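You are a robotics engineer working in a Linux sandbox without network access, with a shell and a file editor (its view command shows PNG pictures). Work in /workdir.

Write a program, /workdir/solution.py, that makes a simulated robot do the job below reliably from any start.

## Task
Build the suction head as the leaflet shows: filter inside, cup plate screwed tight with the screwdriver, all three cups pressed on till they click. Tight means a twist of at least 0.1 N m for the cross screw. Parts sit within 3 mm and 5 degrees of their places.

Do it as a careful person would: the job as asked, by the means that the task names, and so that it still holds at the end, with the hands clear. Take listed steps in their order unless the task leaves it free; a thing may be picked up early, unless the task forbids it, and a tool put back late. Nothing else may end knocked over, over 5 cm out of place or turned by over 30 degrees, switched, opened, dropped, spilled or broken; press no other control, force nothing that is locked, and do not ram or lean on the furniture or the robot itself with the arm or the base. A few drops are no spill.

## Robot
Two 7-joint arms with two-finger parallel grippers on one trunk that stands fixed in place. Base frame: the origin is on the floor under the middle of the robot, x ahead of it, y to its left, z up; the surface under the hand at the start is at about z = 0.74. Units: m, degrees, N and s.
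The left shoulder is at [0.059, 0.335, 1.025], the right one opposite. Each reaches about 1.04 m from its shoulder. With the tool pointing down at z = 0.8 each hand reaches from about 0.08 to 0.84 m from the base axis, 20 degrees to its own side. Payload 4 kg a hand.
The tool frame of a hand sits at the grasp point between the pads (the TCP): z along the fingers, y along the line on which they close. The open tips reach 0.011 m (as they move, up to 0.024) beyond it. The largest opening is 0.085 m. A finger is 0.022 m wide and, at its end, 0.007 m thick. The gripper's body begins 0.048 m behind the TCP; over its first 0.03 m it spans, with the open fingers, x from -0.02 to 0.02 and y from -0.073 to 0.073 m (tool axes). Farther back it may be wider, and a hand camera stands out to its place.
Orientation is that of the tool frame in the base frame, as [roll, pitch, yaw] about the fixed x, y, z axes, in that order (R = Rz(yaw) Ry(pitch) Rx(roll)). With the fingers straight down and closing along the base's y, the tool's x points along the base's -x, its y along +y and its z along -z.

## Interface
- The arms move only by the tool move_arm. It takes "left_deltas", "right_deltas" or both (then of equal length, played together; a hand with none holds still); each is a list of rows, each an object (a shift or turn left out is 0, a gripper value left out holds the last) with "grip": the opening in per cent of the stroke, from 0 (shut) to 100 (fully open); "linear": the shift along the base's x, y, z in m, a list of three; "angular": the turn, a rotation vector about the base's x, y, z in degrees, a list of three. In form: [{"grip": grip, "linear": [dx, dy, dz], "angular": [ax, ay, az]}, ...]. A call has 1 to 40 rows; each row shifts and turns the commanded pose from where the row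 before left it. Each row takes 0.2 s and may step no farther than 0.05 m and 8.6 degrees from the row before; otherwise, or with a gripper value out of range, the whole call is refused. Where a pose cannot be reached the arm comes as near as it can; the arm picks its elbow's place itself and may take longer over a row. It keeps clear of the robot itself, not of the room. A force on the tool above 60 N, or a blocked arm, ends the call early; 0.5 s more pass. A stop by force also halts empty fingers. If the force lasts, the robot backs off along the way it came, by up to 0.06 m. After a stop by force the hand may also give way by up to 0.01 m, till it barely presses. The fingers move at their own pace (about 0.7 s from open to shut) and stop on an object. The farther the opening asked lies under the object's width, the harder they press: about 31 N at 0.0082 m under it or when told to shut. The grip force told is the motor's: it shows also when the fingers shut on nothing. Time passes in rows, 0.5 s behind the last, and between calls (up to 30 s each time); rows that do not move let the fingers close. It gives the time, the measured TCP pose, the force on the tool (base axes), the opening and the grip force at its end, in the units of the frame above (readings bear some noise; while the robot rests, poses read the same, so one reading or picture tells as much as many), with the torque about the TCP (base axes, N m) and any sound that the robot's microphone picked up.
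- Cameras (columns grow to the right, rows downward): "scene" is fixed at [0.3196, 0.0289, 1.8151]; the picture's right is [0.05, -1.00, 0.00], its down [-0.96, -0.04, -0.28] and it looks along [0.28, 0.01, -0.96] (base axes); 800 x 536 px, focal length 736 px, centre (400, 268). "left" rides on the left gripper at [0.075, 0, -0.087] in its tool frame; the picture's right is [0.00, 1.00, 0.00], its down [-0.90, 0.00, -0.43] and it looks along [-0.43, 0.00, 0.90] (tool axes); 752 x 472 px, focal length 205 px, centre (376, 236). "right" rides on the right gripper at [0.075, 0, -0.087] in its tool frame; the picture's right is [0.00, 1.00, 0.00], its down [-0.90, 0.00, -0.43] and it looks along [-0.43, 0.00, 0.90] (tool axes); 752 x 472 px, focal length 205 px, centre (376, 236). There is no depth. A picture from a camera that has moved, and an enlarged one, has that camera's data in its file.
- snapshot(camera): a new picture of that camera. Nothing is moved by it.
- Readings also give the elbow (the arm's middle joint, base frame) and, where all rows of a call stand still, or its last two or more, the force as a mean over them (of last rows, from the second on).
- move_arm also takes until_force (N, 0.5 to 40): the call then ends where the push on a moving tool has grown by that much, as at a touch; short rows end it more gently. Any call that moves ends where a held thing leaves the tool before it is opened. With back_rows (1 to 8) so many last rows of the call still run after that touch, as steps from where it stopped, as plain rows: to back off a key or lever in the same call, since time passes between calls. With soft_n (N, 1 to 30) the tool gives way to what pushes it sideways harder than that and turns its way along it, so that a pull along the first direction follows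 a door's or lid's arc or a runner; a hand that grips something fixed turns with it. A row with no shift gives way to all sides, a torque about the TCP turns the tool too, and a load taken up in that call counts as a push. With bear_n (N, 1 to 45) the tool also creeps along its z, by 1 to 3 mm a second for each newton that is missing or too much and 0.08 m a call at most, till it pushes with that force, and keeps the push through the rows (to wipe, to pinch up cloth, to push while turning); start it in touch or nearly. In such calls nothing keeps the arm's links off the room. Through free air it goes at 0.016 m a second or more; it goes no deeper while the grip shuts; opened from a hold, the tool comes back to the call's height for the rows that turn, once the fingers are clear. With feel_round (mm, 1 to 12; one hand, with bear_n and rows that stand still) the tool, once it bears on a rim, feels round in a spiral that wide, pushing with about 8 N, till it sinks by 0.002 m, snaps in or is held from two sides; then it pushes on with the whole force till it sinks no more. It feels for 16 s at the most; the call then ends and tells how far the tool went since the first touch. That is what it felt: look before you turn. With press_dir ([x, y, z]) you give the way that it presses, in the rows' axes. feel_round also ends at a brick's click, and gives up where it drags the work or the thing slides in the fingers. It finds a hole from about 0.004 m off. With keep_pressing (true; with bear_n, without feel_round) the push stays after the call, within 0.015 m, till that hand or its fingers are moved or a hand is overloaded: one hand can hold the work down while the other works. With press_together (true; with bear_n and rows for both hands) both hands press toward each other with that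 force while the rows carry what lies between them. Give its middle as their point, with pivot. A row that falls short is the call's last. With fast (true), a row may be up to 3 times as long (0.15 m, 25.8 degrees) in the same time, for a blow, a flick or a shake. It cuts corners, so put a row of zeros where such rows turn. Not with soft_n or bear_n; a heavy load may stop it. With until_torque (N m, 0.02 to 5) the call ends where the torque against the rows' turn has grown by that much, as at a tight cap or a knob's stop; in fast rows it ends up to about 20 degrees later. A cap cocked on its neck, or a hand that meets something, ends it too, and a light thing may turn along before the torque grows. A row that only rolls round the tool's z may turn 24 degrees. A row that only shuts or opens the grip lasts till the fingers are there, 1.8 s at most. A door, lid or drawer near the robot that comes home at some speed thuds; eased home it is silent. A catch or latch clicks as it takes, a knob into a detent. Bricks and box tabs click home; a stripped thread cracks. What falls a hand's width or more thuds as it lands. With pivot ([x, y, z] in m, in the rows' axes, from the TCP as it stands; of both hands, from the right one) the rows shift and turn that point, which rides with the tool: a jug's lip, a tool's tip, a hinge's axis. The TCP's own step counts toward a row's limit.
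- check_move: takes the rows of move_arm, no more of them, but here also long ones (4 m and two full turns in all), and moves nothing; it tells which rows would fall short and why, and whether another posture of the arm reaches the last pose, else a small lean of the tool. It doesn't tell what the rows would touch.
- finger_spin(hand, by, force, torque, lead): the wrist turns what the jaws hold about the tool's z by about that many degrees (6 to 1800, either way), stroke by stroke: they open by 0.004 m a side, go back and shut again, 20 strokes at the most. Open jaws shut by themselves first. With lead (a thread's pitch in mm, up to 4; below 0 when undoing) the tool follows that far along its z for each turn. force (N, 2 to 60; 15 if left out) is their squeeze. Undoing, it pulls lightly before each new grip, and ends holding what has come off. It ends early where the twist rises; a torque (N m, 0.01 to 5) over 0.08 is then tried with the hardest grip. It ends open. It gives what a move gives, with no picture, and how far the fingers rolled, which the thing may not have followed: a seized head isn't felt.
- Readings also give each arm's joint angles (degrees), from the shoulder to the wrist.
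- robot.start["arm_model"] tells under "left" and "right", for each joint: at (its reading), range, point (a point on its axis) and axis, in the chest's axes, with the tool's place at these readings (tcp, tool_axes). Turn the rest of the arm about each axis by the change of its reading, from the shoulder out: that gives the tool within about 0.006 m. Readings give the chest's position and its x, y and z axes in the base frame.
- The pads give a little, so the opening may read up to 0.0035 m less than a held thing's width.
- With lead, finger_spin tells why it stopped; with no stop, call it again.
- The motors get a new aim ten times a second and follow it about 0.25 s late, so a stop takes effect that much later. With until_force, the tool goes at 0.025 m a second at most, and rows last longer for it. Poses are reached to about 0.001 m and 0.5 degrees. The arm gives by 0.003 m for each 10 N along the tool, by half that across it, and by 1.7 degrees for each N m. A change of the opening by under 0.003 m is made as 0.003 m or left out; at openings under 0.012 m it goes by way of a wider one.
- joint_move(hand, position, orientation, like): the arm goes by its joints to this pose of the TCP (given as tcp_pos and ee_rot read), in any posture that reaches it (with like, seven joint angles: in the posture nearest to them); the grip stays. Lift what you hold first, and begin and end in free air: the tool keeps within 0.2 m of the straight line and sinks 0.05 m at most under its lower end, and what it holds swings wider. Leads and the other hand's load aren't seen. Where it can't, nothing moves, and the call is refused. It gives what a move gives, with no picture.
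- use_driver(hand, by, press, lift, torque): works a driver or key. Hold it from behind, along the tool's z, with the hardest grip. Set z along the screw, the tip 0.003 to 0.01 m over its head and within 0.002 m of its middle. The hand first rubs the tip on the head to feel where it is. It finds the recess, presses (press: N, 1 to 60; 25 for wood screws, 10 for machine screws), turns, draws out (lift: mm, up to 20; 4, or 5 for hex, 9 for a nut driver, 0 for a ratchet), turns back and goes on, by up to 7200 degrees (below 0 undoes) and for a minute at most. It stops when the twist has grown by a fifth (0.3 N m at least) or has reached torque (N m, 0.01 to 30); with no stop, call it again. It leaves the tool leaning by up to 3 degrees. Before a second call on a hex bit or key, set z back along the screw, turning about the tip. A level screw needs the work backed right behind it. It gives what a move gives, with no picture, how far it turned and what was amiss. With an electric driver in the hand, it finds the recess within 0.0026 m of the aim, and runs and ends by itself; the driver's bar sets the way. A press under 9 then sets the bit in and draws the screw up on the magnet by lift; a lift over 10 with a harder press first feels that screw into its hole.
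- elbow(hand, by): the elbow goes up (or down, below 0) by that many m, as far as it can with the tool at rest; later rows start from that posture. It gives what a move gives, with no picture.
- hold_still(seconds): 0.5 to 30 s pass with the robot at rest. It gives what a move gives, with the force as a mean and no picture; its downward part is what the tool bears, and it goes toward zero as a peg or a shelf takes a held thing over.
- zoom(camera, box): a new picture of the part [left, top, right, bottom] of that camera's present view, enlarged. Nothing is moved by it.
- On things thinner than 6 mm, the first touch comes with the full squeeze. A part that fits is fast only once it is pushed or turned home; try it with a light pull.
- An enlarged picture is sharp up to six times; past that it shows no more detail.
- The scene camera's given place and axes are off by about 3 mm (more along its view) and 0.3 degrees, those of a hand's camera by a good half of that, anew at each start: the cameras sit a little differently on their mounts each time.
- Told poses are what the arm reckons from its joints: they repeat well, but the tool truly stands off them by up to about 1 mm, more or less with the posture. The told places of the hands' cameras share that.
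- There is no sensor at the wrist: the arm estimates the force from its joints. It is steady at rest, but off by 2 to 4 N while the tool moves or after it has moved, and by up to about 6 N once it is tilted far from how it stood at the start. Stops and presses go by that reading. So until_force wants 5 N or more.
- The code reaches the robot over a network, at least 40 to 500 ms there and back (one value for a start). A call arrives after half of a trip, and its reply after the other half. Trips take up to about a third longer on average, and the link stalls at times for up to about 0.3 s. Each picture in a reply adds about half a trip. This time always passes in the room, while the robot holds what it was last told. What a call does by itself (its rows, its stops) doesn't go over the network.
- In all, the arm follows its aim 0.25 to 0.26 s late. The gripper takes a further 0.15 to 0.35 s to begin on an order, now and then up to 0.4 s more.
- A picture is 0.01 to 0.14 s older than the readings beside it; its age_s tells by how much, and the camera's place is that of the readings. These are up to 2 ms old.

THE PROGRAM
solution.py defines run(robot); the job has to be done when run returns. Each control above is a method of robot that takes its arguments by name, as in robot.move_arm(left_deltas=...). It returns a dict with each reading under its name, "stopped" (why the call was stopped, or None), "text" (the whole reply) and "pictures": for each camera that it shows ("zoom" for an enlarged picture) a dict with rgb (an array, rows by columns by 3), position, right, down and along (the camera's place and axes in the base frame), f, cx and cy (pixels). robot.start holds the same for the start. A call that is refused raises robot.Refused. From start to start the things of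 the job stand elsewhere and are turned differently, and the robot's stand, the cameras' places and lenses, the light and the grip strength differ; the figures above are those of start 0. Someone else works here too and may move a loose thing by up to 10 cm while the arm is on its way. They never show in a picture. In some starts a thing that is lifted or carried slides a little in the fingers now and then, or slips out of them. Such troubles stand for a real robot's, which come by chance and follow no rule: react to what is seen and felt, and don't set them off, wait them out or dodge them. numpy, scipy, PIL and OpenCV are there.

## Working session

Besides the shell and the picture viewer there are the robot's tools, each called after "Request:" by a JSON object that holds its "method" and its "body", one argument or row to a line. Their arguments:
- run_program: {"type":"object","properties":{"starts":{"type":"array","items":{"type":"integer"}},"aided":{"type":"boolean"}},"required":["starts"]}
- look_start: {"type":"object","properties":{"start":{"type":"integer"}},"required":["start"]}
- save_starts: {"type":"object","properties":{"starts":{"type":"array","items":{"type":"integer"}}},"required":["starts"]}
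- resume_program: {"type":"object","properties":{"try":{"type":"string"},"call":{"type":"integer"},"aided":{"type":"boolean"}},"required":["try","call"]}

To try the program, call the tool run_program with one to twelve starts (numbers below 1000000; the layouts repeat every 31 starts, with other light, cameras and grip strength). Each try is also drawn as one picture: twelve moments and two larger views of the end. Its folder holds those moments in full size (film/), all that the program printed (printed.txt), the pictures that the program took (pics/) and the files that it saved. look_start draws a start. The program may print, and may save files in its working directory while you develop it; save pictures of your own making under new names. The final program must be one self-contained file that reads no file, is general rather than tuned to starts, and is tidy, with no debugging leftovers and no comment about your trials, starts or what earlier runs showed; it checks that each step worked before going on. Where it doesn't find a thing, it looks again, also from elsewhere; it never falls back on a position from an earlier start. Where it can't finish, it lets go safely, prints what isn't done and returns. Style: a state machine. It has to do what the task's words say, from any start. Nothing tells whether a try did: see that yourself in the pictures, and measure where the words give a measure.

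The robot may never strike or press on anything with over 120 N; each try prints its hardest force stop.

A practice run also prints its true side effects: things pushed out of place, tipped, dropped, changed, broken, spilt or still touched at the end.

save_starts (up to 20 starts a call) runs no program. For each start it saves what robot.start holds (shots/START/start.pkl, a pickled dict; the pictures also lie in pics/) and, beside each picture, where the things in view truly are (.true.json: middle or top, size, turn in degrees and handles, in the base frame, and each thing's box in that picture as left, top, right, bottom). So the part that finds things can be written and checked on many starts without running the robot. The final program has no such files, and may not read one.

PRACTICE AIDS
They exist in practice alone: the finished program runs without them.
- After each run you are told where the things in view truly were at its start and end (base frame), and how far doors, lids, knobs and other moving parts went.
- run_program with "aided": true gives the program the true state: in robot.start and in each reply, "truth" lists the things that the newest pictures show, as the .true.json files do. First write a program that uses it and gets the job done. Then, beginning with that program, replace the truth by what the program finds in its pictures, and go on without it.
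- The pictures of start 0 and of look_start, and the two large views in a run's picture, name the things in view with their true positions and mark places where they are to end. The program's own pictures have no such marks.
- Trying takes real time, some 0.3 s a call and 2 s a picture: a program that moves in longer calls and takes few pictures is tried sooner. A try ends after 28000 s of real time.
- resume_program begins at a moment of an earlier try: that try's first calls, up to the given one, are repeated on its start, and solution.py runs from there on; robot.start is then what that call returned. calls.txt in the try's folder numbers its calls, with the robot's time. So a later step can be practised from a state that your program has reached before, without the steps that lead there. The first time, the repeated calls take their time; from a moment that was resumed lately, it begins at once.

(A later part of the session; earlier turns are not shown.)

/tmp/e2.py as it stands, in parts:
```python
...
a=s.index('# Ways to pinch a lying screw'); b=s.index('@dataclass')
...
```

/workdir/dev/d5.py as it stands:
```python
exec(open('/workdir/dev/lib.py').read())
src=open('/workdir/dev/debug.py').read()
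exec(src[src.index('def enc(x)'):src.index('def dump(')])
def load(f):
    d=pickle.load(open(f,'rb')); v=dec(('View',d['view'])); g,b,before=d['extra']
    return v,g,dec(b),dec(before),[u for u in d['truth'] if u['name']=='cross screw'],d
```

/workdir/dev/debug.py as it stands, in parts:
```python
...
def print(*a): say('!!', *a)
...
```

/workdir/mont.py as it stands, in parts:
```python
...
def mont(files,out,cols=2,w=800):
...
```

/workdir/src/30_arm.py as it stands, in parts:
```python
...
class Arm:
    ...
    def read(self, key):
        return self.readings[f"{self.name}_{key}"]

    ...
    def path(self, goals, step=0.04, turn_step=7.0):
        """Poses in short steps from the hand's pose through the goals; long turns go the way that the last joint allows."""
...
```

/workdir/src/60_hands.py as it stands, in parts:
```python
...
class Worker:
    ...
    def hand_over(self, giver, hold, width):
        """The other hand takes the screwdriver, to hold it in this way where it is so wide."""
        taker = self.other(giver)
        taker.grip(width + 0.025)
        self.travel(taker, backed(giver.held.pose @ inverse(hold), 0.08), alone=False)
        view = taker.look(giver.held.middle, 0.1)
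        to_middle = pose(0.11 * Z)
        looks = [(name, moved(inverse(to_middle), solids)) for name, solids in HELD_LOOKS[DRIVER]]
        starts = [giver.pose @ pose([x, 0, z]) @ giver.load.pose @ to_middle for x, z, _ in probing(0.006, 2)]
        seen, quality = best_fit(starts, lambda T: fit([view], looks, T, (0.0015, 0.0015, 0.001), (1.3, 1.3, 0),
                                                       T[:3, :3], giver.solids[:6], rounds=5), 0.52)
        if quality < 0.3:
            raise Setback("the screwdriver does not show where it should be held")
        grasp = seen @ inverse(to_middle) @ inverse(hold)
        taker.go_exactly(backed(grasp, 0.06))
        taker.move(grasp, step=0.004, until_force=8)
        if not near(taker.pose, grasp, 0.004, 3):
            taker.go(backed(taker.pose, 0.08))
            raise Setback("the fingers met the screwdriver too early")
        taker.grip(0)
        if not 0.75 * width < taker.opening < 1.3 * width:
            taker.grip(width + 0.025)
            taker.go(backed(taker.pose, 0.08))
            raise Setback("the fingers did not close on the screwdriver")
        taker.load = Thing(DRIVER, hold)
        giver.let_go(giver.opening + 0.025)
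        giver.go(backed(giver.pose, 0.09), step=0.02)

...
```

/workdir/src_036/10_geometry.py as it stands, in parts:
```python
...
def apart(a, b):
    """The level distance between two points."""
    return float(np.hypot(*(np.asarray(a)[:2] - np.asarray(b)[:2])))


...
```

```bash
cd /workdir; grep -v check_move runs/043_start167/log.txt | awk -F'[][ ]' '$2>=470 && $2<=1100' | cut -c1-200 | head -90
```

```text
[474 858s]   closed 0.0106 off [0.7 0.6 0.9] q [6.7, 73.1, -52.4, 51.3, 43.1, 68.4, 56.5]
[478 864s]    stop: stopped in row 6 (right hand): the held thing left the tool; the commanded pose is now the measured one
[478 864s]  put down [ 0.6534 -0.0122  0.8512] yaw -80 lean 10@-80
[478 864s] !! stand_screw: the screw slipped out of the right hand
[484 873s] !! LANDED [([0.0, -0.035, 0.009], 0), ([0.077, -0.134, -0.059], 78)]
[484 873s] STATE stand_screw
[489 884s]   fit in confirm q0.30 moved [ 3.8 -2.9  0. ] [0. 0. 0.] to [0.6039 0.1224 0.815 ]
[490 884s]   fit in confirm q0.70 moved [-0.8  0.   0. ] [0. 0. 0.] to [0.5987 0.0554 0.815 ]
[495 895s]   see(scene) screwdriver q0.46 at [ 0.4006 -0.0574  0.7548] tilt 87
[497 895s]   see(scene) screw q0.40 at [0.3394 0.0246 0.7443] tilt 78 | off [-260.6  -30.4  -79.7] tilt 0 yaw -73.0
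[498 895s]   see(scene) screw q0.25 at [0.353  0.0327 0.7443] tilt 78 | off [-247.   -22.3  -79.7] tilt 0 yaw -73.0
[499 895s]   see(scene) screw q0.27 at [0.3788 0.0078 0.749 ] tilt 180 | off [-221.2  -47.2  -75. ] tilt 0 yaw -73.0
[500 895s]   see(scene) screw q0.24 at [0.4131 0.1248 0.7443] tilt 78 | off [-186.9   69.8  -79.7] tilt 0 yaw -73.0
[501 895s]   see(scene) screw q0.24 at [0.4472 0.1236 0.7443] tilt 78 | off [-152.8   68.6  -79.7] tilt 0 yaw -73.0
[503 895s]   see(scene) screw q0.20 at [0.7642 0.0012 0.7443] tilt 78 | off [ 87.2  45.2 -11.7] tilt 78 yaw -133.0
[504 895s]   see(scene) screw q0.37 at [0.7935 0.2503 0.7443] tilt 78 | off [193.5 195.3 -79.7] tilt 0 yaw -73.0
[505 895s]   see(scene) screw q0.13 at [ 0.6675 -0.1363  0.7563] tilt 78 | off [ -9.5 -92.3   0.3] tilt 78 yaw -133.0
[506 895s]   see(scene) screw q0.31 at [0.7945 0.2735 0.7443] tilt 78 | off [194.5 218.5 -79.7] tilt 0 yaw -73.0
[508 895s]   see(scene) screw q0.37 at [ 0.4054 -0.0418  0.7443] tilt 78 | off [-194.6  -96.8  -79.7] tilt 0 yaw -73.0
[511 895s]   see(scene) screw q0.35 at [1.0129 0.3819 0.7443] tilt 78 | off [412.9 326.9 -79.7] tilt 0 yaw -73.0
[512 895s]   see(scene) screw q0.34 at [1.012  0.3905 0.7443] tilt 78 | off [412.  335.5 -79.7] tilt 0 yaw -73.0
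[513 895s]   see(scene) screw q0.34 at [1.0123 0.4181 0.7443] tilt 78 | off [412.3 363.1 -79.7] tilt 0 yaw -73.0
[515 895s]   see(scene) screw q0.35 at [1.0136 0.3655 0.7443] tilt 78 | off [413.6 310.5 -79.7] tilt 0 yaw -73.0
[516 895s]   see(scene) screw q0.35 at [1.0124 0.3195 0.7443] tilt 78 | off [335.4 363.5 -11.7] tilt 78 yaw -133.0
[530 942s]   !! lean screwdriver q0.49 at [ 0.3993 -0.0562  0.7615] tilt 94 | off [-2.7  3.8  6.5] tilt 0 yaw -57.0 cpu 19
[546 993s]   !! lean screw q0.13 at [0.342  0.0092 0.7407] tilt 96 | off [-258.   -45.8  -83.3] tilt 0 yaw -73.0 cpu 11
[562 1033s]   !! lean screw q0.29 at [ 0.3978 -0.0292  0.7443] tilt 78 | off [-202.2  -84.2  -79.7] tilt 0 yaw -73.0 cpu 13
[578 1077s]   !! lean screw q0.23 at [0.7954 0.2541 0.7532] tilt 99 | off [195.4 199.1 -70.8] tilt 0 yaw -73.0 cpu 12
[584 1094s]   see(hand) screw q0.22 at [ 0.2338 -0.0306  0.749 ] tilt 180 | off [-366.2  -85.6  -75. ] tilt 0 yaw -73.0
[586 1094s]   see(hand) screw q0.22 at [0.6099 0.1589 0.7523] tilt 78 | off [  9.9 103.9 -71.7] tilt 0 yaw -73.0
[597 1119s]   see(hand) screw q0.36 at [ 0.4512 -0.1379  0.7443] tilt 78 | off [-225.8  -93.9  -11.7] tilt 78 yaw -133.0
[598 1119s]   see(hand) screw q0.05 at [ 0.6661 -0.1319  0.761 ] tilt 180 | off [-10.9 -87.9   5. ] tilt 78 yaw -133.0
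[599 1119s]   see(hand) screw q0.23 at [0.3709 0.0138 0.7443] tilt 78 | off [-229.1  -41.2  -79.7] tilt 0 yaw -73.0
[600 1119s]   see(hand) screw q0.08 at [ 0.5954 -0.0984  0.7563] tilt 78 | off [-81.6 -54.4   0.3] tilt 78 yaw -133.0
[602 1119s]   see(hand) screw q0.27 at [ 0.6769 -0.0417  0.7563] tilt 78 | off [-0.1  2.3  0.3] tilt 78 yaw -133.0
[603 1119s]   see(hand) screw q0.20 at [ 0.8141 -0.1341  0.7443] tilt 78 | off [137.1 -90.1 -11.7] tilt 78 yaw -133.0
[616 1149s]   !! lean screw q0.41 at [ 0.452  -0.1378  0.7481] tilt 97 | off [-225.   -93.8   -7.9] tilt 78 yaw -133.0 cpu 12
[625 1175s]   see(hand) screw q0.09 at [0.4516 0.131  0.749 ] tilt 180 | off [-148.4   76.   -75. ] tilt 0 yaw -73.0
[626 1175s]   see(hand) screw q0.02 at [0.4448 0.0933 0.7443] tilt 78 | off [-155.2   38.3  -79.7] tilt 0 yaw -73.0
[627 1175s]   see(hand) screw q0.25 at [0.5326 0.0998 0.7523] tilt 78 | off [-67.4  44.8 -71.7] tilt 0 yaw -73.0
[629 1175s]   see(hand) screw q0.02 at [0.3995 0.1165 0.7443] tilt 78 | off [-200.5   61.5  -79.7] tilt 0 yaw -73.0
[630 1175s]   see(hand) screw q0.02 at [0.4006 0.1232 0.7443] tilt 78 | off [-199.4   68.2  -79.7] tilt 0 yaw -73.0
[631 1175s]   see(hand) screw q0.09 at [ 0.585  -0.0795  0.7443] tilt 78 | off [-92.  -35.5 -11.7] tilt 78 yaw -133.0
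[632 1175s]   see(hand) screw q0.10 at [ 0.631  -0.038   0.7443] tilt 78 | off [-46.    6.  -11.7] tilt 78 yaw -133.0
[634 1175s]   see(hand) screw q0.03 at [0.4232 0.1416 0.7443] tilt 78 | off [-176.8   86.6  -79.7] tilt 0 yaw -73.0
[643 1203s]   see(hand) screw q0.40 at [ 0.455  -0.1424  0.7443] tilt 78 | off [-222.   -98.4  -11.7] tilt 78 yaw -133.0
[644 1203s]   see(hand) screw q0.27 at [ 0.3954 -0.0264  0.7443] tilt 78 | off [-204.6  -81.4  -79.7] tilt 0 yaw -73.0
[645 1203s]   see(hand) screw q0.36 at [ 0.6762 -0.1248  0.7563] tilt 78 | off [ -0.8 -80.8   0.3] tilt 78 yaw -133.0
[646 1203s]   see(hand) screw q0.18 at [ 0.4066 -0.0426  0.7443] tilt 78 | off [-193.4  -97.6  -79.7] tilt 0 yaw -73.0
[647 1203s]   see(hand) screw q0.16 at [ 0.577  -0.1538  0.7563] tilt 78 | off [-100.  -109.8    0.3] tilt 78 yaw -133.0
[649 1203s]   see(hand) screw q0.33 at [ 0.6581 -0.147   0.7563] tilt 78 | off [ -18.9 -103.     0.3] tilt 78 yaw -133.0
[650 1203s]   see(hand) screw q0.24 at [ 0.5393 -0.4407  0.7443] tilt 78 | off [-137.7 -396.7  -11.7] tilt 78 yaw -133.0
[651 1203s]   see(hand) screw q0.23 at [ 0.5458 -0.4692  0.7443] tilt 78 | off [-131.2 -425.2  -11.7] tilt 78 yaw -133.0
[653 1203s]   see(hand) screw q0.26 at [ 0.3954 -0.0264  0.7443] tilt 78 | off [-204.6  -81.4  -79.7] tilt 0 yaw -73.0
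[667 1241s]   !! lean screw q0.41 at [ 0.4518 -0.1378  0.7478] tilt 98 | off [-225.2  -93.8   -8.2] tilt 78 yaw -133.0 cpu 11
[680 1280s]   !! lean screw q0.03 at [ 0.6674 -0.1339  0.7628] tilt 159 | off [ -9.6 -89.9   6.8] tilt 78 yaw -133.0 cpu 12
[689 1307s]   see(hand) screw q0.29 at [0.6191 0.0987 0.8493] tilt 78 | off [19.1 43.7 25.3] tilt 0 yaw -73.0
[690 1307s]   see(hand) screw q0.28 at [0.6192 0.0989 0.8493] tilt 78 | off [19.2 43.9 25.3] tilt 0 yaw -73.0
[691 1307s]   see(hand) screw q0.24 at [0.6005 0.113  0.8493] tilt 78 | off [ 0.5 58.  25.3] tilt 0 yaw -73.0
[692 1307s]   see(hand) screw q0.16 at [0.4477 0.1241 0.7443] tilt 78 | off [-152.3   69.1  -79.7] tilt 0 yaw -73.0
[693 1307s]   see(hand) screw q0.03 at [0.3664 0.1187 0.7443] tilt 78 | off [-233.6   63.7  -79.7] tilt 0 yaw -73.0
[695 1307s]   see(hand) screw q0.13 at [0.8    0.2657 0.7443] tilt 78 | off [200.  210.7 -79.7] tilt 0 yaw -73.0
[696 1307s]   see(hand) screw q0.18 at [0.8041 0.275  0.7443] tilt 78 | off [204.1 220.  -79.7] tilt 0 yaw -73.0
[697 1307s]   see(hand) screw q0.02 at [ 0.7357 -0.0395  0.7443] tilt 78 | off [ 58.7   4.5 -11.7] tilt 78 yaw -133.0
[698 1307s]   see(hand) screw q0.21 at [ 0.6991 -0.0414  0.7443] tilt 78 | off [ 22.1   2.6 -11.7] tilt 78 yaw -133.0
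[699 1307s]   see(hand) screw q0.08 at [ 0.7327 -0.0056  0.7443] tilt 78 | off [ 55.7  38.4 -11.7] tilt 78 yaw -133.0
[701 1307s]   see(hand) screw q0.47 at [ 0.4492 -0.1426  0.7443] tilt 78 | off [-227.8  -98.6  -11.7] tilt 78 yaw -133.0
[717 1349s]   !! lean screw q0.44 at [ 0.4526 -0.1377  0.7488] tilt 112 | off [-224.4  -93.7   -7.2] tilt 78 yaw -133.0 cpu 12
[725 1382s]   see(hand) screw q0.43 at [ 0.452  -0.1357  0.7443] tilt 78 | off [-225.   -91.7  -11.7] tilt 78 yaw -133.0
[725 1382s] !! stand_screw: the screw is not where it was
[728 1388s] STATE stand_screw
[732 1393s]   fit in confirm q0.30 moved [ 4.2 -2.8  0. ] [0. 0. 0.] to [0.6042 0.1225 0.815 ]
[733 1393s]   fit in confirm q0.71 moved [-0.7  0.1  0. ] [0. 0. 0.] to [0.5987 0.0555 0.815 ]
[738 1404s]   see(scene) screwdriver q0.47 at [ 0.4007 -0.0576  0.7548] tilt 87
[740 1404s]   see(scene) screw q0.35 at [0.3396 0.0242 0.7443] tilt 78 | off [-260.4  -30.8  -79.7] tilt 0 yaw -73.0
[741 1404s]   see(scene) screw q0.25 at [0.3524 0.0325 0.7443] tilt 78 | off [-247.6  -22.5  -79.7] tilt 0 yaw -73.0
[742 1404s]   see(scene) screw q0.23 at [0.4139 0.1282 0.7443] tilt 78 | off [-186.1   73.2  -79.7] tilt 0 yaw -73.0
[743 1404s]   see(scene) screw q0.20 at [0.4466 0.1253 0.7443] tilt 78 | off [-153.4   70.3  -79.7] tilt 0 yaw -73.0
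[744 1404s]   see(scene) screw q0.25 at [ 0.3836 -0.0047  0.7443] tilt 78 | off [-216.4  -59.7  -79.7] tilt 0 yaw -73.0
[746 1404s]   see(scene) screw q0.20 at [0.764  0.0022 0.7443] tilt 78 | off [ 87.   46.2 -11.7] tilt 78 yaw -133.0
[747 1404s]   see(scene) screw q0.37 at [0.7935 0.2464 0.7443] tilt 78 | off [193.5 191.4 -79.7] tilt 0 yaw -73.0
[748 1404s]   see(scene) screw q0.33 at [0.7944 0.2721 0.7443] tilt 78 | off [194.4 217.1 -79.7] tilt 0 yaw -73.0
[750 1404s]   see(scene) screw q0.35 at [ 0.4039 -0.0352  0.7443] tilt 78 | off [-196.1  -90.2  -79.7] tilt 0 yaw -73.0
[753 1404s]   see(scene) screw q0.37 at [1.0122 0.4191 0.7443] tilt 78 | off [412.2 364.1 -79.7] tilt 0 yaw -73.0
[754 1404s]   see(scene) screw q0.33 at [1.0126 0.3756 0.7443] tilt 78 | off [412.6 320.6 -79.7] tilt 0 yaw -73.0
[755 1404s]   see(scene) screw q0.38 at [1.0132 0.3424 0.7443] tilt 78 | off [413.2 287.4 -79.7] tilt 0 yaw -73.0
[757 1404s]   see(scene) screw q0.35 at [1.0129 0.3688 0.7443] tilt 78 | off [412.9 313.8 -79.7] tilt 0 yaw -73.0
[758 1404s]   see(scene) screw q0.31 at [1.0126 0.3304 0.7443] tilt 78 | off [412.6 275.4 -79.7] tilt 0 yaw -73.0
[772 1449s]   !! lean screwdriver q0.46 at [ 0.3998 -0.0568  0.7595] tilt 92 | off [-2.2  3.2  4.5] tilt 0 yaw -57.0 cpu 19
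[788 1504s]   !! lean screw q0.13 at [1.0224 0.3549 0.7408] tilt 93 | off [422.4 299.9 -83.2] tilt 0 yaw -73.0 cpu 5
```

```bash
cd /workdir; sed -i 's/giver.solids\[:6\], rounds=5), 0.52)/giver.solids[:6], rounds=5), 0.42)/' src/60_hands.py; cat > dev/near.py <<'E'
"""near.py RUN x y [lo hi]: dbg pictures (recognise calls) aimed near a place"""
exec(open('/workdir/dev/d5.py').read())
run,x,y=sys.argv[1],float(sys.argv[2]),float(sys.argv[3]); out=[]
for f in sorted(glob.glob(f'/workdir/runs/{run}/dbg/*screw.pkl'),key=lambda f:int(os.path.basename(f).split('_')[0])):
    d=pickle.load(open(f,'rb'))
    if d['items'] and apart(np.vstack(d['items'][0]).mean(0),(x,y))<0.015: out.append(f[:-3]+'jpg')
print(len(out)); mont(out[:int(sys.argv[4]) if len(sys.argv)>4 else 12],'/workdir/v/a.png',3,660)
E
python3 dev/near.py 043_start167 0.677 -0.044
```

```text
13
```

View /workdir/v/a.png

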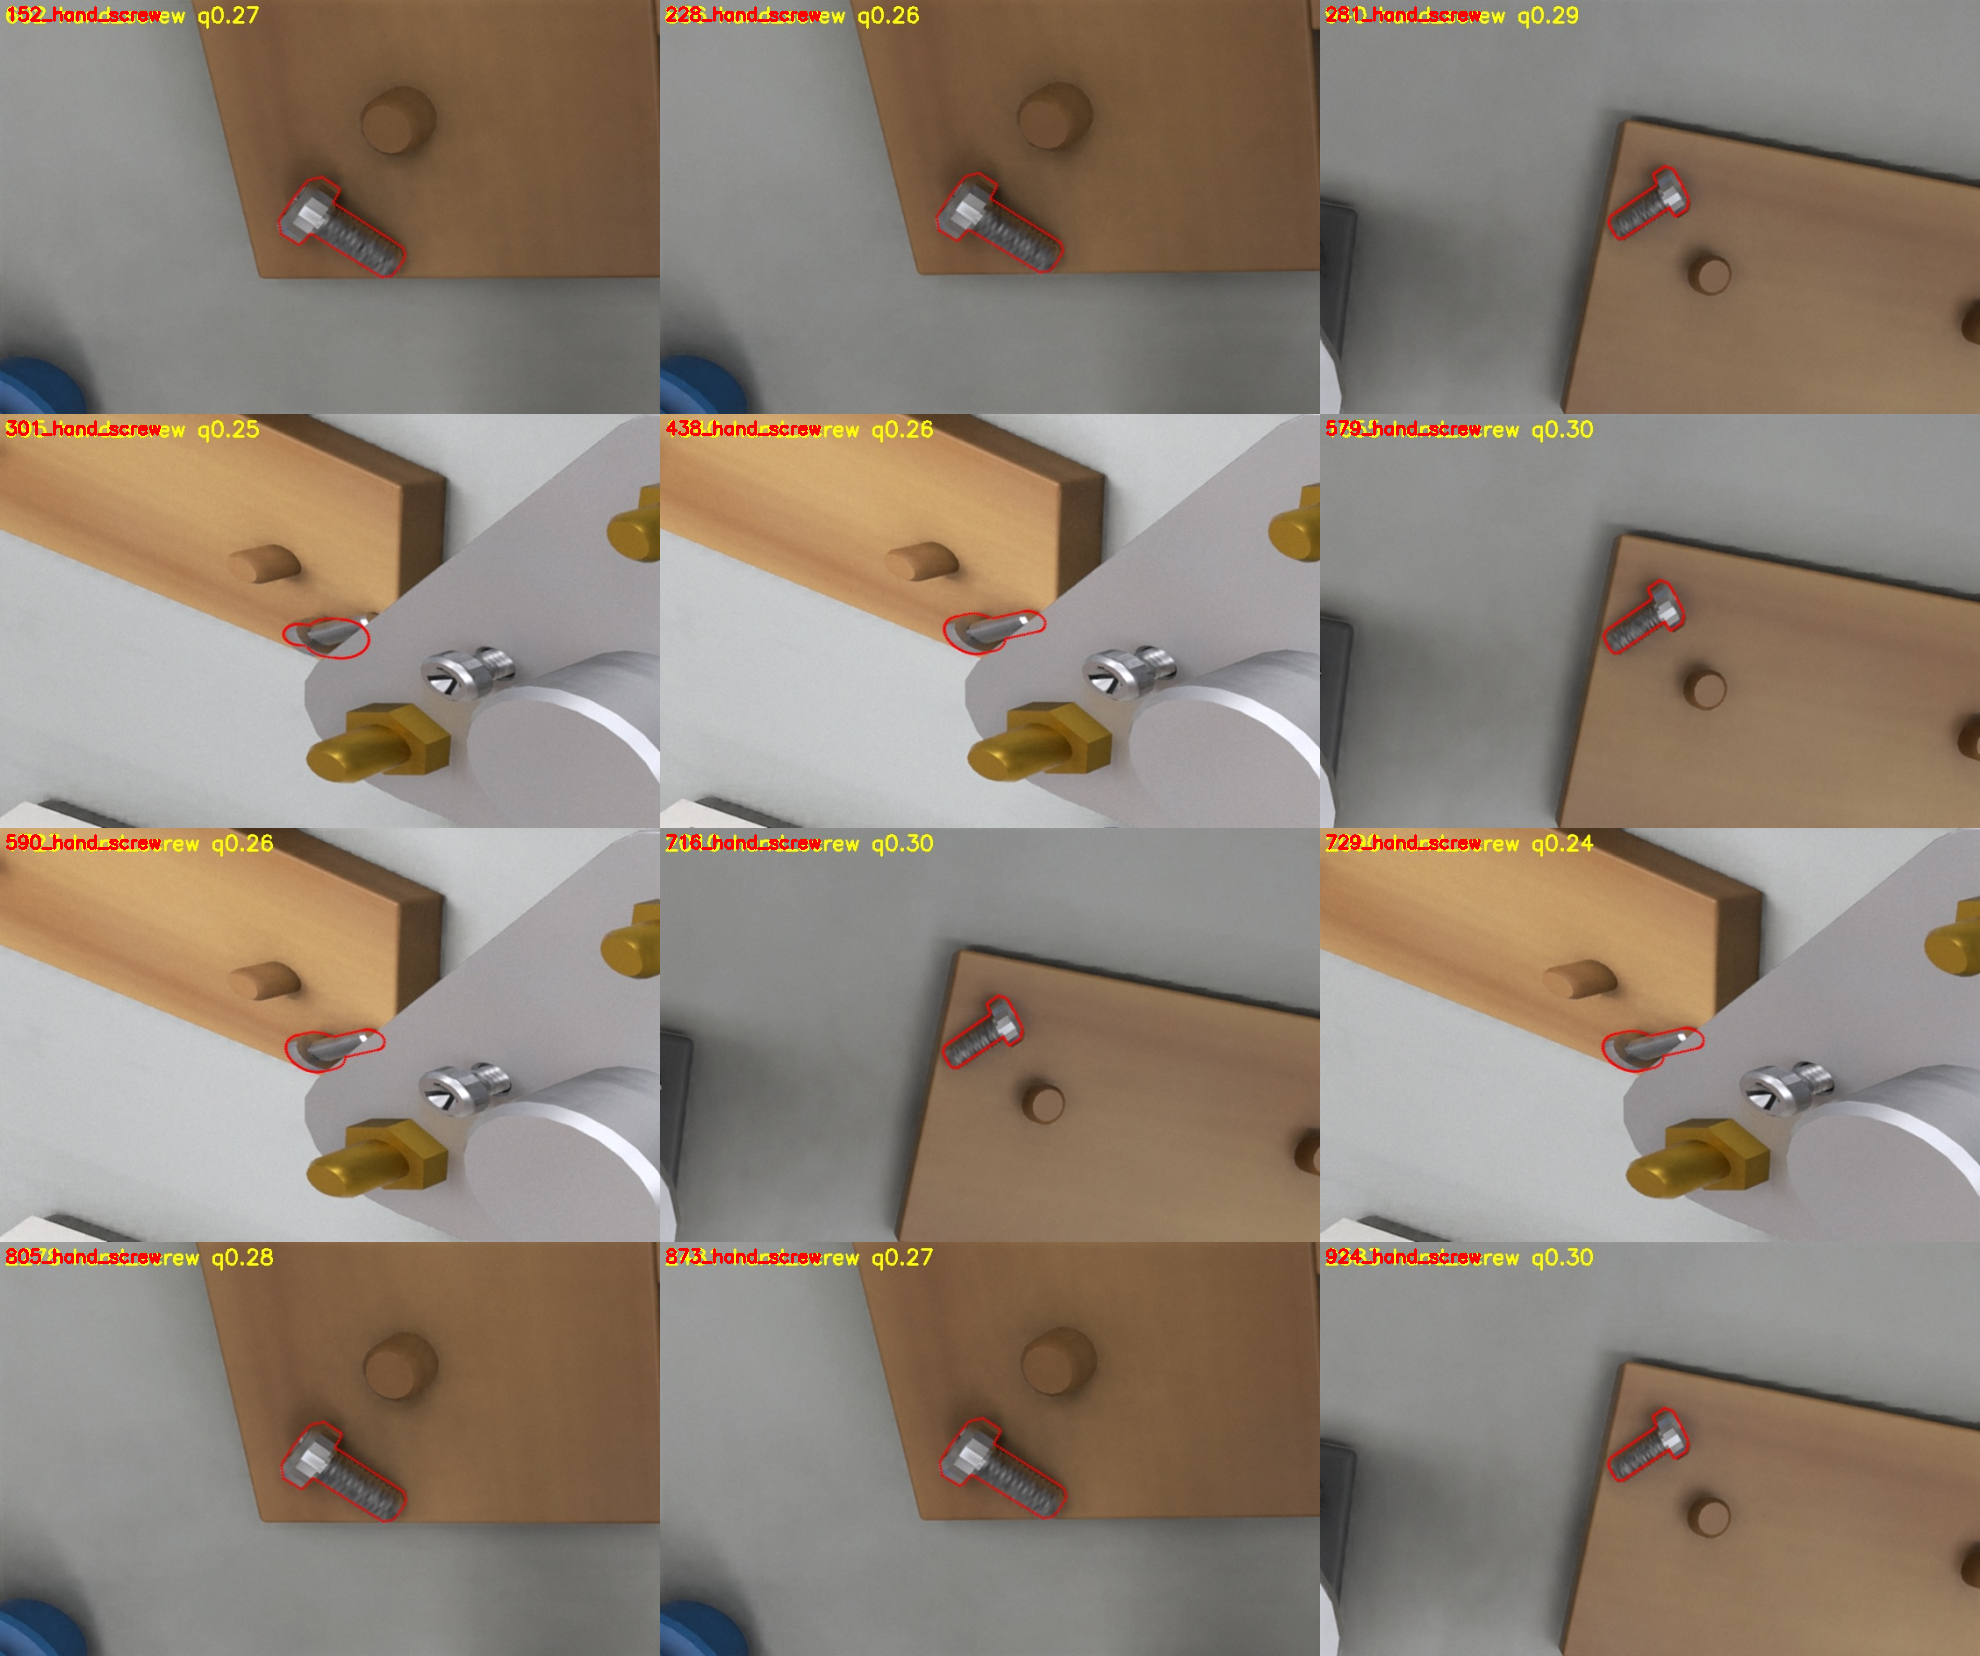

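```bash
cd /workdir; grep -v check_move runs/043_start168/log.txt | awk -F'[][ ]' '$2>=150 && $2<=1400' | grep -v "see(.*q0\.[0-3]" | cut -c1-190 | head -90; python3 dev/near.py 043_start168 0.647 0.061
```

```text
[154 273s]   closed 0.0259 off [ 0.2 -0.3  1.5] q [9.1, 69.5, -27.6, 41.8, 26.2, 63.0, 2.2]
[164 297s]  put down [0.4613 0.1609 0.8275] yaw 46 lean 10@44
[164 297s] STATE clear_round_housing
[168 301s]   see(scene) cup q0.67 at [0.4584 0.1605 0.758 ] tilt 0 | off [-0.6  1.5  0. ] tilt 0 yaw 154.0
[169 301s]   see(scene) screwdriver q0.51 at [ 0.516  -0.0966  0.7548] tilt 87
[174 324s]   see(hand) screw q0.58 at [0.7424 0.0503 0.7443] tilt 78 | off [ 0.4 -0.7  0.3] tilt 78 yaw -111.0
[181 344s]   see(hand) screw q0.62 at [0.7407 0.0524 0.7443] tilt 78 | off [-1.3  1.4  0.3] tilt 78 yaw -111.0
[181 344s]  grasp screw left [0.7343 0.0554 0.7658] yaw 155 lean 10@155 open 0.018 cost -1.2
[195 370s]   closed 0.0104 off [ 0.5  0.9 -0.6] q [13.3, 69.1, -26.5, 45.8, 28.1, 59.7, -9.4]
[199 376s]    stop: stopped in row 8 (left hand): the held thing left the tool; the commanded pose is now the measured one
[199 376s]  put down [0.6808 0.0345 0.7964] yaw 132 lean 7@147
[199 376s] !! clear_round_housing: the screw slipped out of the left hand
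[205 385s] !! LANDED [([-0.003, -0.079, -0.071], 78), ([-0.023, -0.126, -0.071], 78)]
[205 385s] STATE clear_round_housing
[207 385s]   see(scene) screwdriver q0.51 at [ 0.516  -0.0966  0.7548] tilt 87
[245 431s]   !! lean screwdriver q0.49 at [ 0.517  -0.1     0.7548] tilt 87 | off [-1.   0.  -0.2] tilt 0 yaw -87.0 cpu 17
[260 474s]   !! lean screw q0.24 at [0.8421 0.3618 0.7563] tilt 157 | off [215.1 346.8  12.3] tilt 78 yaw 96.0 cpu 10
[273 511s]   !! lean screw q0.28 at [0.8396 0.3452 0.7443] tilt 78 | off [212.6 330.2   0.3] tilt 78 yaw 96.0 cpu 11
[286 548s]   !! lean screw q0.28 at [0.8412 0.2679 0.7443] tilt 78 | off [214.2 252.9   0.3] tilt 78 yaw 96.0 cpu 11
[299 586s]   !! lean screw q0.24 at [0.8467 0.2533 0.7338] tilt 86 | off [219.7 238.3 -10.2] tilt 78 yaw 96.0 cpu 12
[323 627s]   see(hand) screw q0.56 at [0.6456 0.0616 0.7443] tilt 78 | off [-1.4 -0.4  0.3] tilt 78 yaw -93.0
[338 664s]   !! lean screw q0.63 at [0.6469 0.0625 0.7443] tilt 78 | off [-0.1  0.5  0.3] tilt 78 yaw -93.0 cpu 11
[345 703s]   see(hand) screw q0.68 at [0.6472 0.0618 0.7443] tilt 78 | off [ 0.2 -0.2  0.3] tilt 78 yaw -93.0
[345 703s]  grasp screw right [0.6474 0.0523 0.7658] yaw -89 lean 10@-89 open 0.026 cost 6.1
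[360 730s]   closed 0.0259 off [-0.2  1.3  3.6] q [18.3, 70.4, -35.3, 45.6, 27.0, 65.1, 49.9]
[360 730s] !! clear_round_housing: the fingers did not close on the screw
[363 734s] STATE clear_round_housing
[367 740s]   see(scene) screwdriver q0.51 at [ 0.5159 -0.0965  0.7548] tilt 87
[408 788s]   !! lean screwdriver q0.49 at [ 0.5171 -0.1001  0.7548] tilt 87 | off [-0.9 -0.1 -0.2] tilt 0 yaw -87.0 cpu 18
[423 833s]   !! lean screw q0.29 at [0.8396 0.3322 0.7443] tilt 78 | off [198.6 267.2   0.3] tilt 78 yaw -97.0 cpu 12
[436 871s]   !! lean screw q0.28 at [0.8401 0.3517 0.7397] tilt 101 | off [199.1 286.7  -4.3] tilt 78 yaw -97.0 cpu 12
[449 909s]   !! lean screw q0.28 at [0.8414 0.2655 0.7443] tilt 78 | off [200.4 200.5   0.3] tilt 78 yaw -97.0 cpu 12
[462 946s]   !! lean screw q0.06 at [0.2898 0.4107 0.736 ] tilt 169 | off [-351.2  345.7   -8. ] tilt 78 yaw -97.0 cpu 13
[475 986s]   !! lean screw q0.23 at [0.8386 0.3056 0.75  ] tilt 28 | off [197.6 240.6   6. ] tilt 78 yaw -97.0 cpu 12
[504 1027s]   see(hand) screw q0.53 at [0.6395 0.0647 0.7443] tilt 78 | off [-1.5 -0.3  0.3] tilt 78 yaw -97.0
[519 1065s]   !! lean screw q0.63 at [0.6407 0.0654 0.7443] tilt 78 | off [-0.3  0.4  0.3] tilt 78 yaw -97.0 cpu 12
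[524 1102s]   see(hand) screw q0.64 at [0.6403 0.066  0.7443] tilt 78 | off [-0.7  1.   0.3] tilt 78 yaw -97.0
[524 1102s]  grasp screw left [0.6408 0.056  0.7659] yaw 93 lean 20@-87 open 0.026 cost 9.7
[540 1131s]   closed 0.0259 off [-0.1 -0.2  1. ] q [19.7, 82.6, -68.1, 34.9, 79.2, 100.3, 35.2]
[540 1131s] !! clear_round_housing: the fingers did not close on the screw
[543 1135s] STATE clear_round_housing
[547 1142s]   see(scene) screwdriver q0.51 at [ 0.516  -0.0967  0.7548] tilt 87
[585 1188s]   !! lean screwdriver q0.50 at [ 0.5171 -0.0999  0.7548] tilt 87 | off [-0.9  0.1 -0.2] tilt 0 yaw -87.0 cpu 17
[600 1232s]   !! lean screw q0.30 at [0.8414 0.266  0.7443] tilt 78 | off [208.4 197.    0.3] tilt 77 yaw -114.0 cpu 11
[613 1270s]   !! lean screw q0.30 at [0.8414 0.2645 0.7443] tilt 78 | off [208.4 195.5   0.3] tilt 77 yaw -114.0 cpu 11
[626 1308s]   !! lean screw q0.24 at [0.8447 0.3624 0.7465] tilt 40 | off [211.7 293.4   2.5] tilt 77 yaw -114.0 cpu 12
[639 1346s]   !! lean screw q0.27 at [0.8393 0.3384 0.747 ] tilt 59 | off [206.3 269.4   3. ] tilt 77 yaw -114.0 cpu 12
[652 1384s]   !! lean screw q0.19 at [0.8455 0.2988 0.7622] tilt 174 | off [212.5 229.8  18.2] tilt 77 yaw -114.0 cpu 12
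[677 1424s]   see(hand) screw q0.53 at [ 0.6847 -0.0788  0.7563] tilt 78 | off [ 57.7 -93.8  12.3] tilt 78 yaw 96.0
[690 1447s]   !! lean screw q0.08 at [ 0.6731 -0.0779  0.7662] tilt 136 | off [ 46.1 -92.9  22.2] tilt 78 yaw 96.0 cpu 12
[690 1447s] STATE seat_plate
[694 1471s]   see(scene) screwdriver q0.51 at [ 0.5159 -0.0967  0.7548] tilt 87
[699 1480s]   see(hand) plate q0.77 at [0.7264 0.4621 0.755 ] tilt 0 yaw -15.8 | off [-0.6  2.1  0. ] tilt 0 yaw -16.0
[699 1480s]  grasp plate left [0.7303 0.476  0.7737] yaw 105 lean 0@-180 open 0.058 cost -3.0
[711 1501s]   closed 0.0419 off [0.1 0.5 0.1] q [-28.3, 83.2, -80.6, 39.6, 78.3, 89.4, 64.1]
[717 1514s]   load plate q0.55 at [0.6347 0.14   0.8657] tilt 1 yaw -91.1 | off [0.7 1.  0.7] tilt 0 yaw -91.0 moved [ 0.5  0.5 -0.1] [ 0.2 -0.4  0.3] open 0.0419
[717 1514s]  set_in [0.6505 0.1403 0.8487] yaw 30 lean 1@-0 q [-6.3, 73.9, -88.4, 57.4, 75.4, 97.2, 98.3]
[723 1526s]    poke True [ 0.7 -0.1  0.4] [-1.7, -1.7, 0.5]
[727 1533s] STATE seat_plate
[731 1541s]   fit in confirm q0.83 moved [-0.5 -0.3  0. ] [0. 0. 0.] to [0.6492 0.1403 0.815 ]
[731 1541s] STATE stand_screw
[735 1545s]   fit in confirm q0.29 moved [ 4.8 -2.8  0. ] [0. 0. 0.] to [0.6549 0.1727 0.815 ]
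[736 1545s]   fit in confirm q0.30 moved [4.7 3.  0. ] [0. 0. 0.] to [0.6542 0.1085 0.815 ]
[740 1550s]   see(scene) screwdriver q0.51 at [ 0.5159 -0.0966  0.7548] tilt 87
[745 1562s]   see(hand) screw q0.63 at [0.6272 0.0154 0.7443] tilt 78 | off [0.2 0.4 0.3] tilt 78 yaw 96.0
[749 1567s]   see(hand) screw q0.60 at [0.6282 0.0152 0.7443] tilt 78 | off [1.2 0.2 0.3] tilt 78 yaw 96.0
[749 1567s]  grasp screw left [0.6186 0.0051 0.765 ] yaw 47 lean 0@-180 open 0.018 cost 2.4
[760 1587s]   closed 0.0104 off [ 0.9  0.5 -1. ] q [8.0, 80.6, -76.0, 55.5, 74.3, 84.0, 72.0]
[766 1601s]   load screw q0.63 at [0.6496 0.1758 0.8419] tilt 0 | off [-0.4  0.8 -1.1] tilt 0 yaw 104.0 moved [-0.6  0.1  0.1] [-0.1  0.  -0. ] open 0.0104
[766 1601s]   fit in bring q0.74 moved [0.1 1.2 0. ] [0. 0. 0.] to [0.6502 0.1768 0.817 ]
[766 1601s]  set_in [0.6504 0.1932 0.8433] yaw 90 lean 78@90 q [-39.5, 110.4, -108.4, 63.1, 41.0, 73.7, 79.5]
[772 1611s]    poke False [-0.2 -0.2 -2.7] [-5.2, -2.4, 1.0]
[776 1618s] STATE stand_screw
[780 1626s]   fit in confirm q0.66 moved [-1.1 -0.3  0. ] [0. 0. 0.] to [0.649  0.1752 0.815 ]
[781 1626s]   fit in confirm q0.30 moved [4.7 2.9 0. ] [0. 0. 0.] to [0.6542 0.1085 0.815 ]
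[785 1631s]   see(scene) screwdriver q0.51 at [ 0.5159 -0.0966  0.7548] tilt 87
[790 1642s]   see(hand) cup q0.73 at [ 0.6641 -0.0826  0.77  ] tilt 0 | off [ 0.1 -0.6  0. ] tilt 0 yaw -144.0
[794 1648s]   see(hand) cup q0.79 at [ 0.664  -0.0823  0.77  ] tilt 0 | off [ 0.  -0.3  0. ] tilt 0 yaw -144.0
[794 1648s]  grasp cup right [ 0.664  -0.0823  0.7911] yaw -75 lean 0@-180 open 0.055 cost -1.7
[801 1662s]   closed 0.0256 off [-0.1  0.3  1.5] q [7.3, 67.4, -43.7, 52.4, 41.8, 72.9, 63.2]
[811 1687s]  put down [ 0.4002 -0.0797  0.8304] yaw 125 lean 0@170
[815 1693s]   see(scene) cup q0.66 at [ 0.3977 -0.0801  0.7568] tilt 69 | off [-1.3 -2.1 -1.2] tilt 0 yaw 53.0
[816 1693s]   see(scene) screwdriver q0.51 at [ 0.5159 -0.0966  0.7548] tilt 87
[821 1703s] !! stand_screw: the screw is not where it was
[824 1708s] STATE stand_screw
[830 1719s]   fit in confirm q0.67 moved [-0.8 -0.   0. ] [0. 0. 0.] to [0.6493 0.1755 0.815 ]
[831 1719s]   fit in confirm q0.30 moved [4.7 3.4 0. ] [0. 0. 0.] to [0.6541 0.1089 0.815 ]
[835 1724s]   see(scene) screwdriver q0.51 at [ 0.5159 -0.0967  0.7548] tilt 87
[874 1772s]   !! lean screwdriver q0.50 at [ 0.517  -0.0999  0.7548] tilt 87 | off [-1.   0.1 -0.2] tilt 0 yaw -87.0 cpu 20
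[889 1820s]   !! lean screw q0.26 at [0.8409 0.2839 0.7409] tilt 100 | off [190.9 108.9 -83.1] tilt 0 yaw 103.0 cpu 11
14
```

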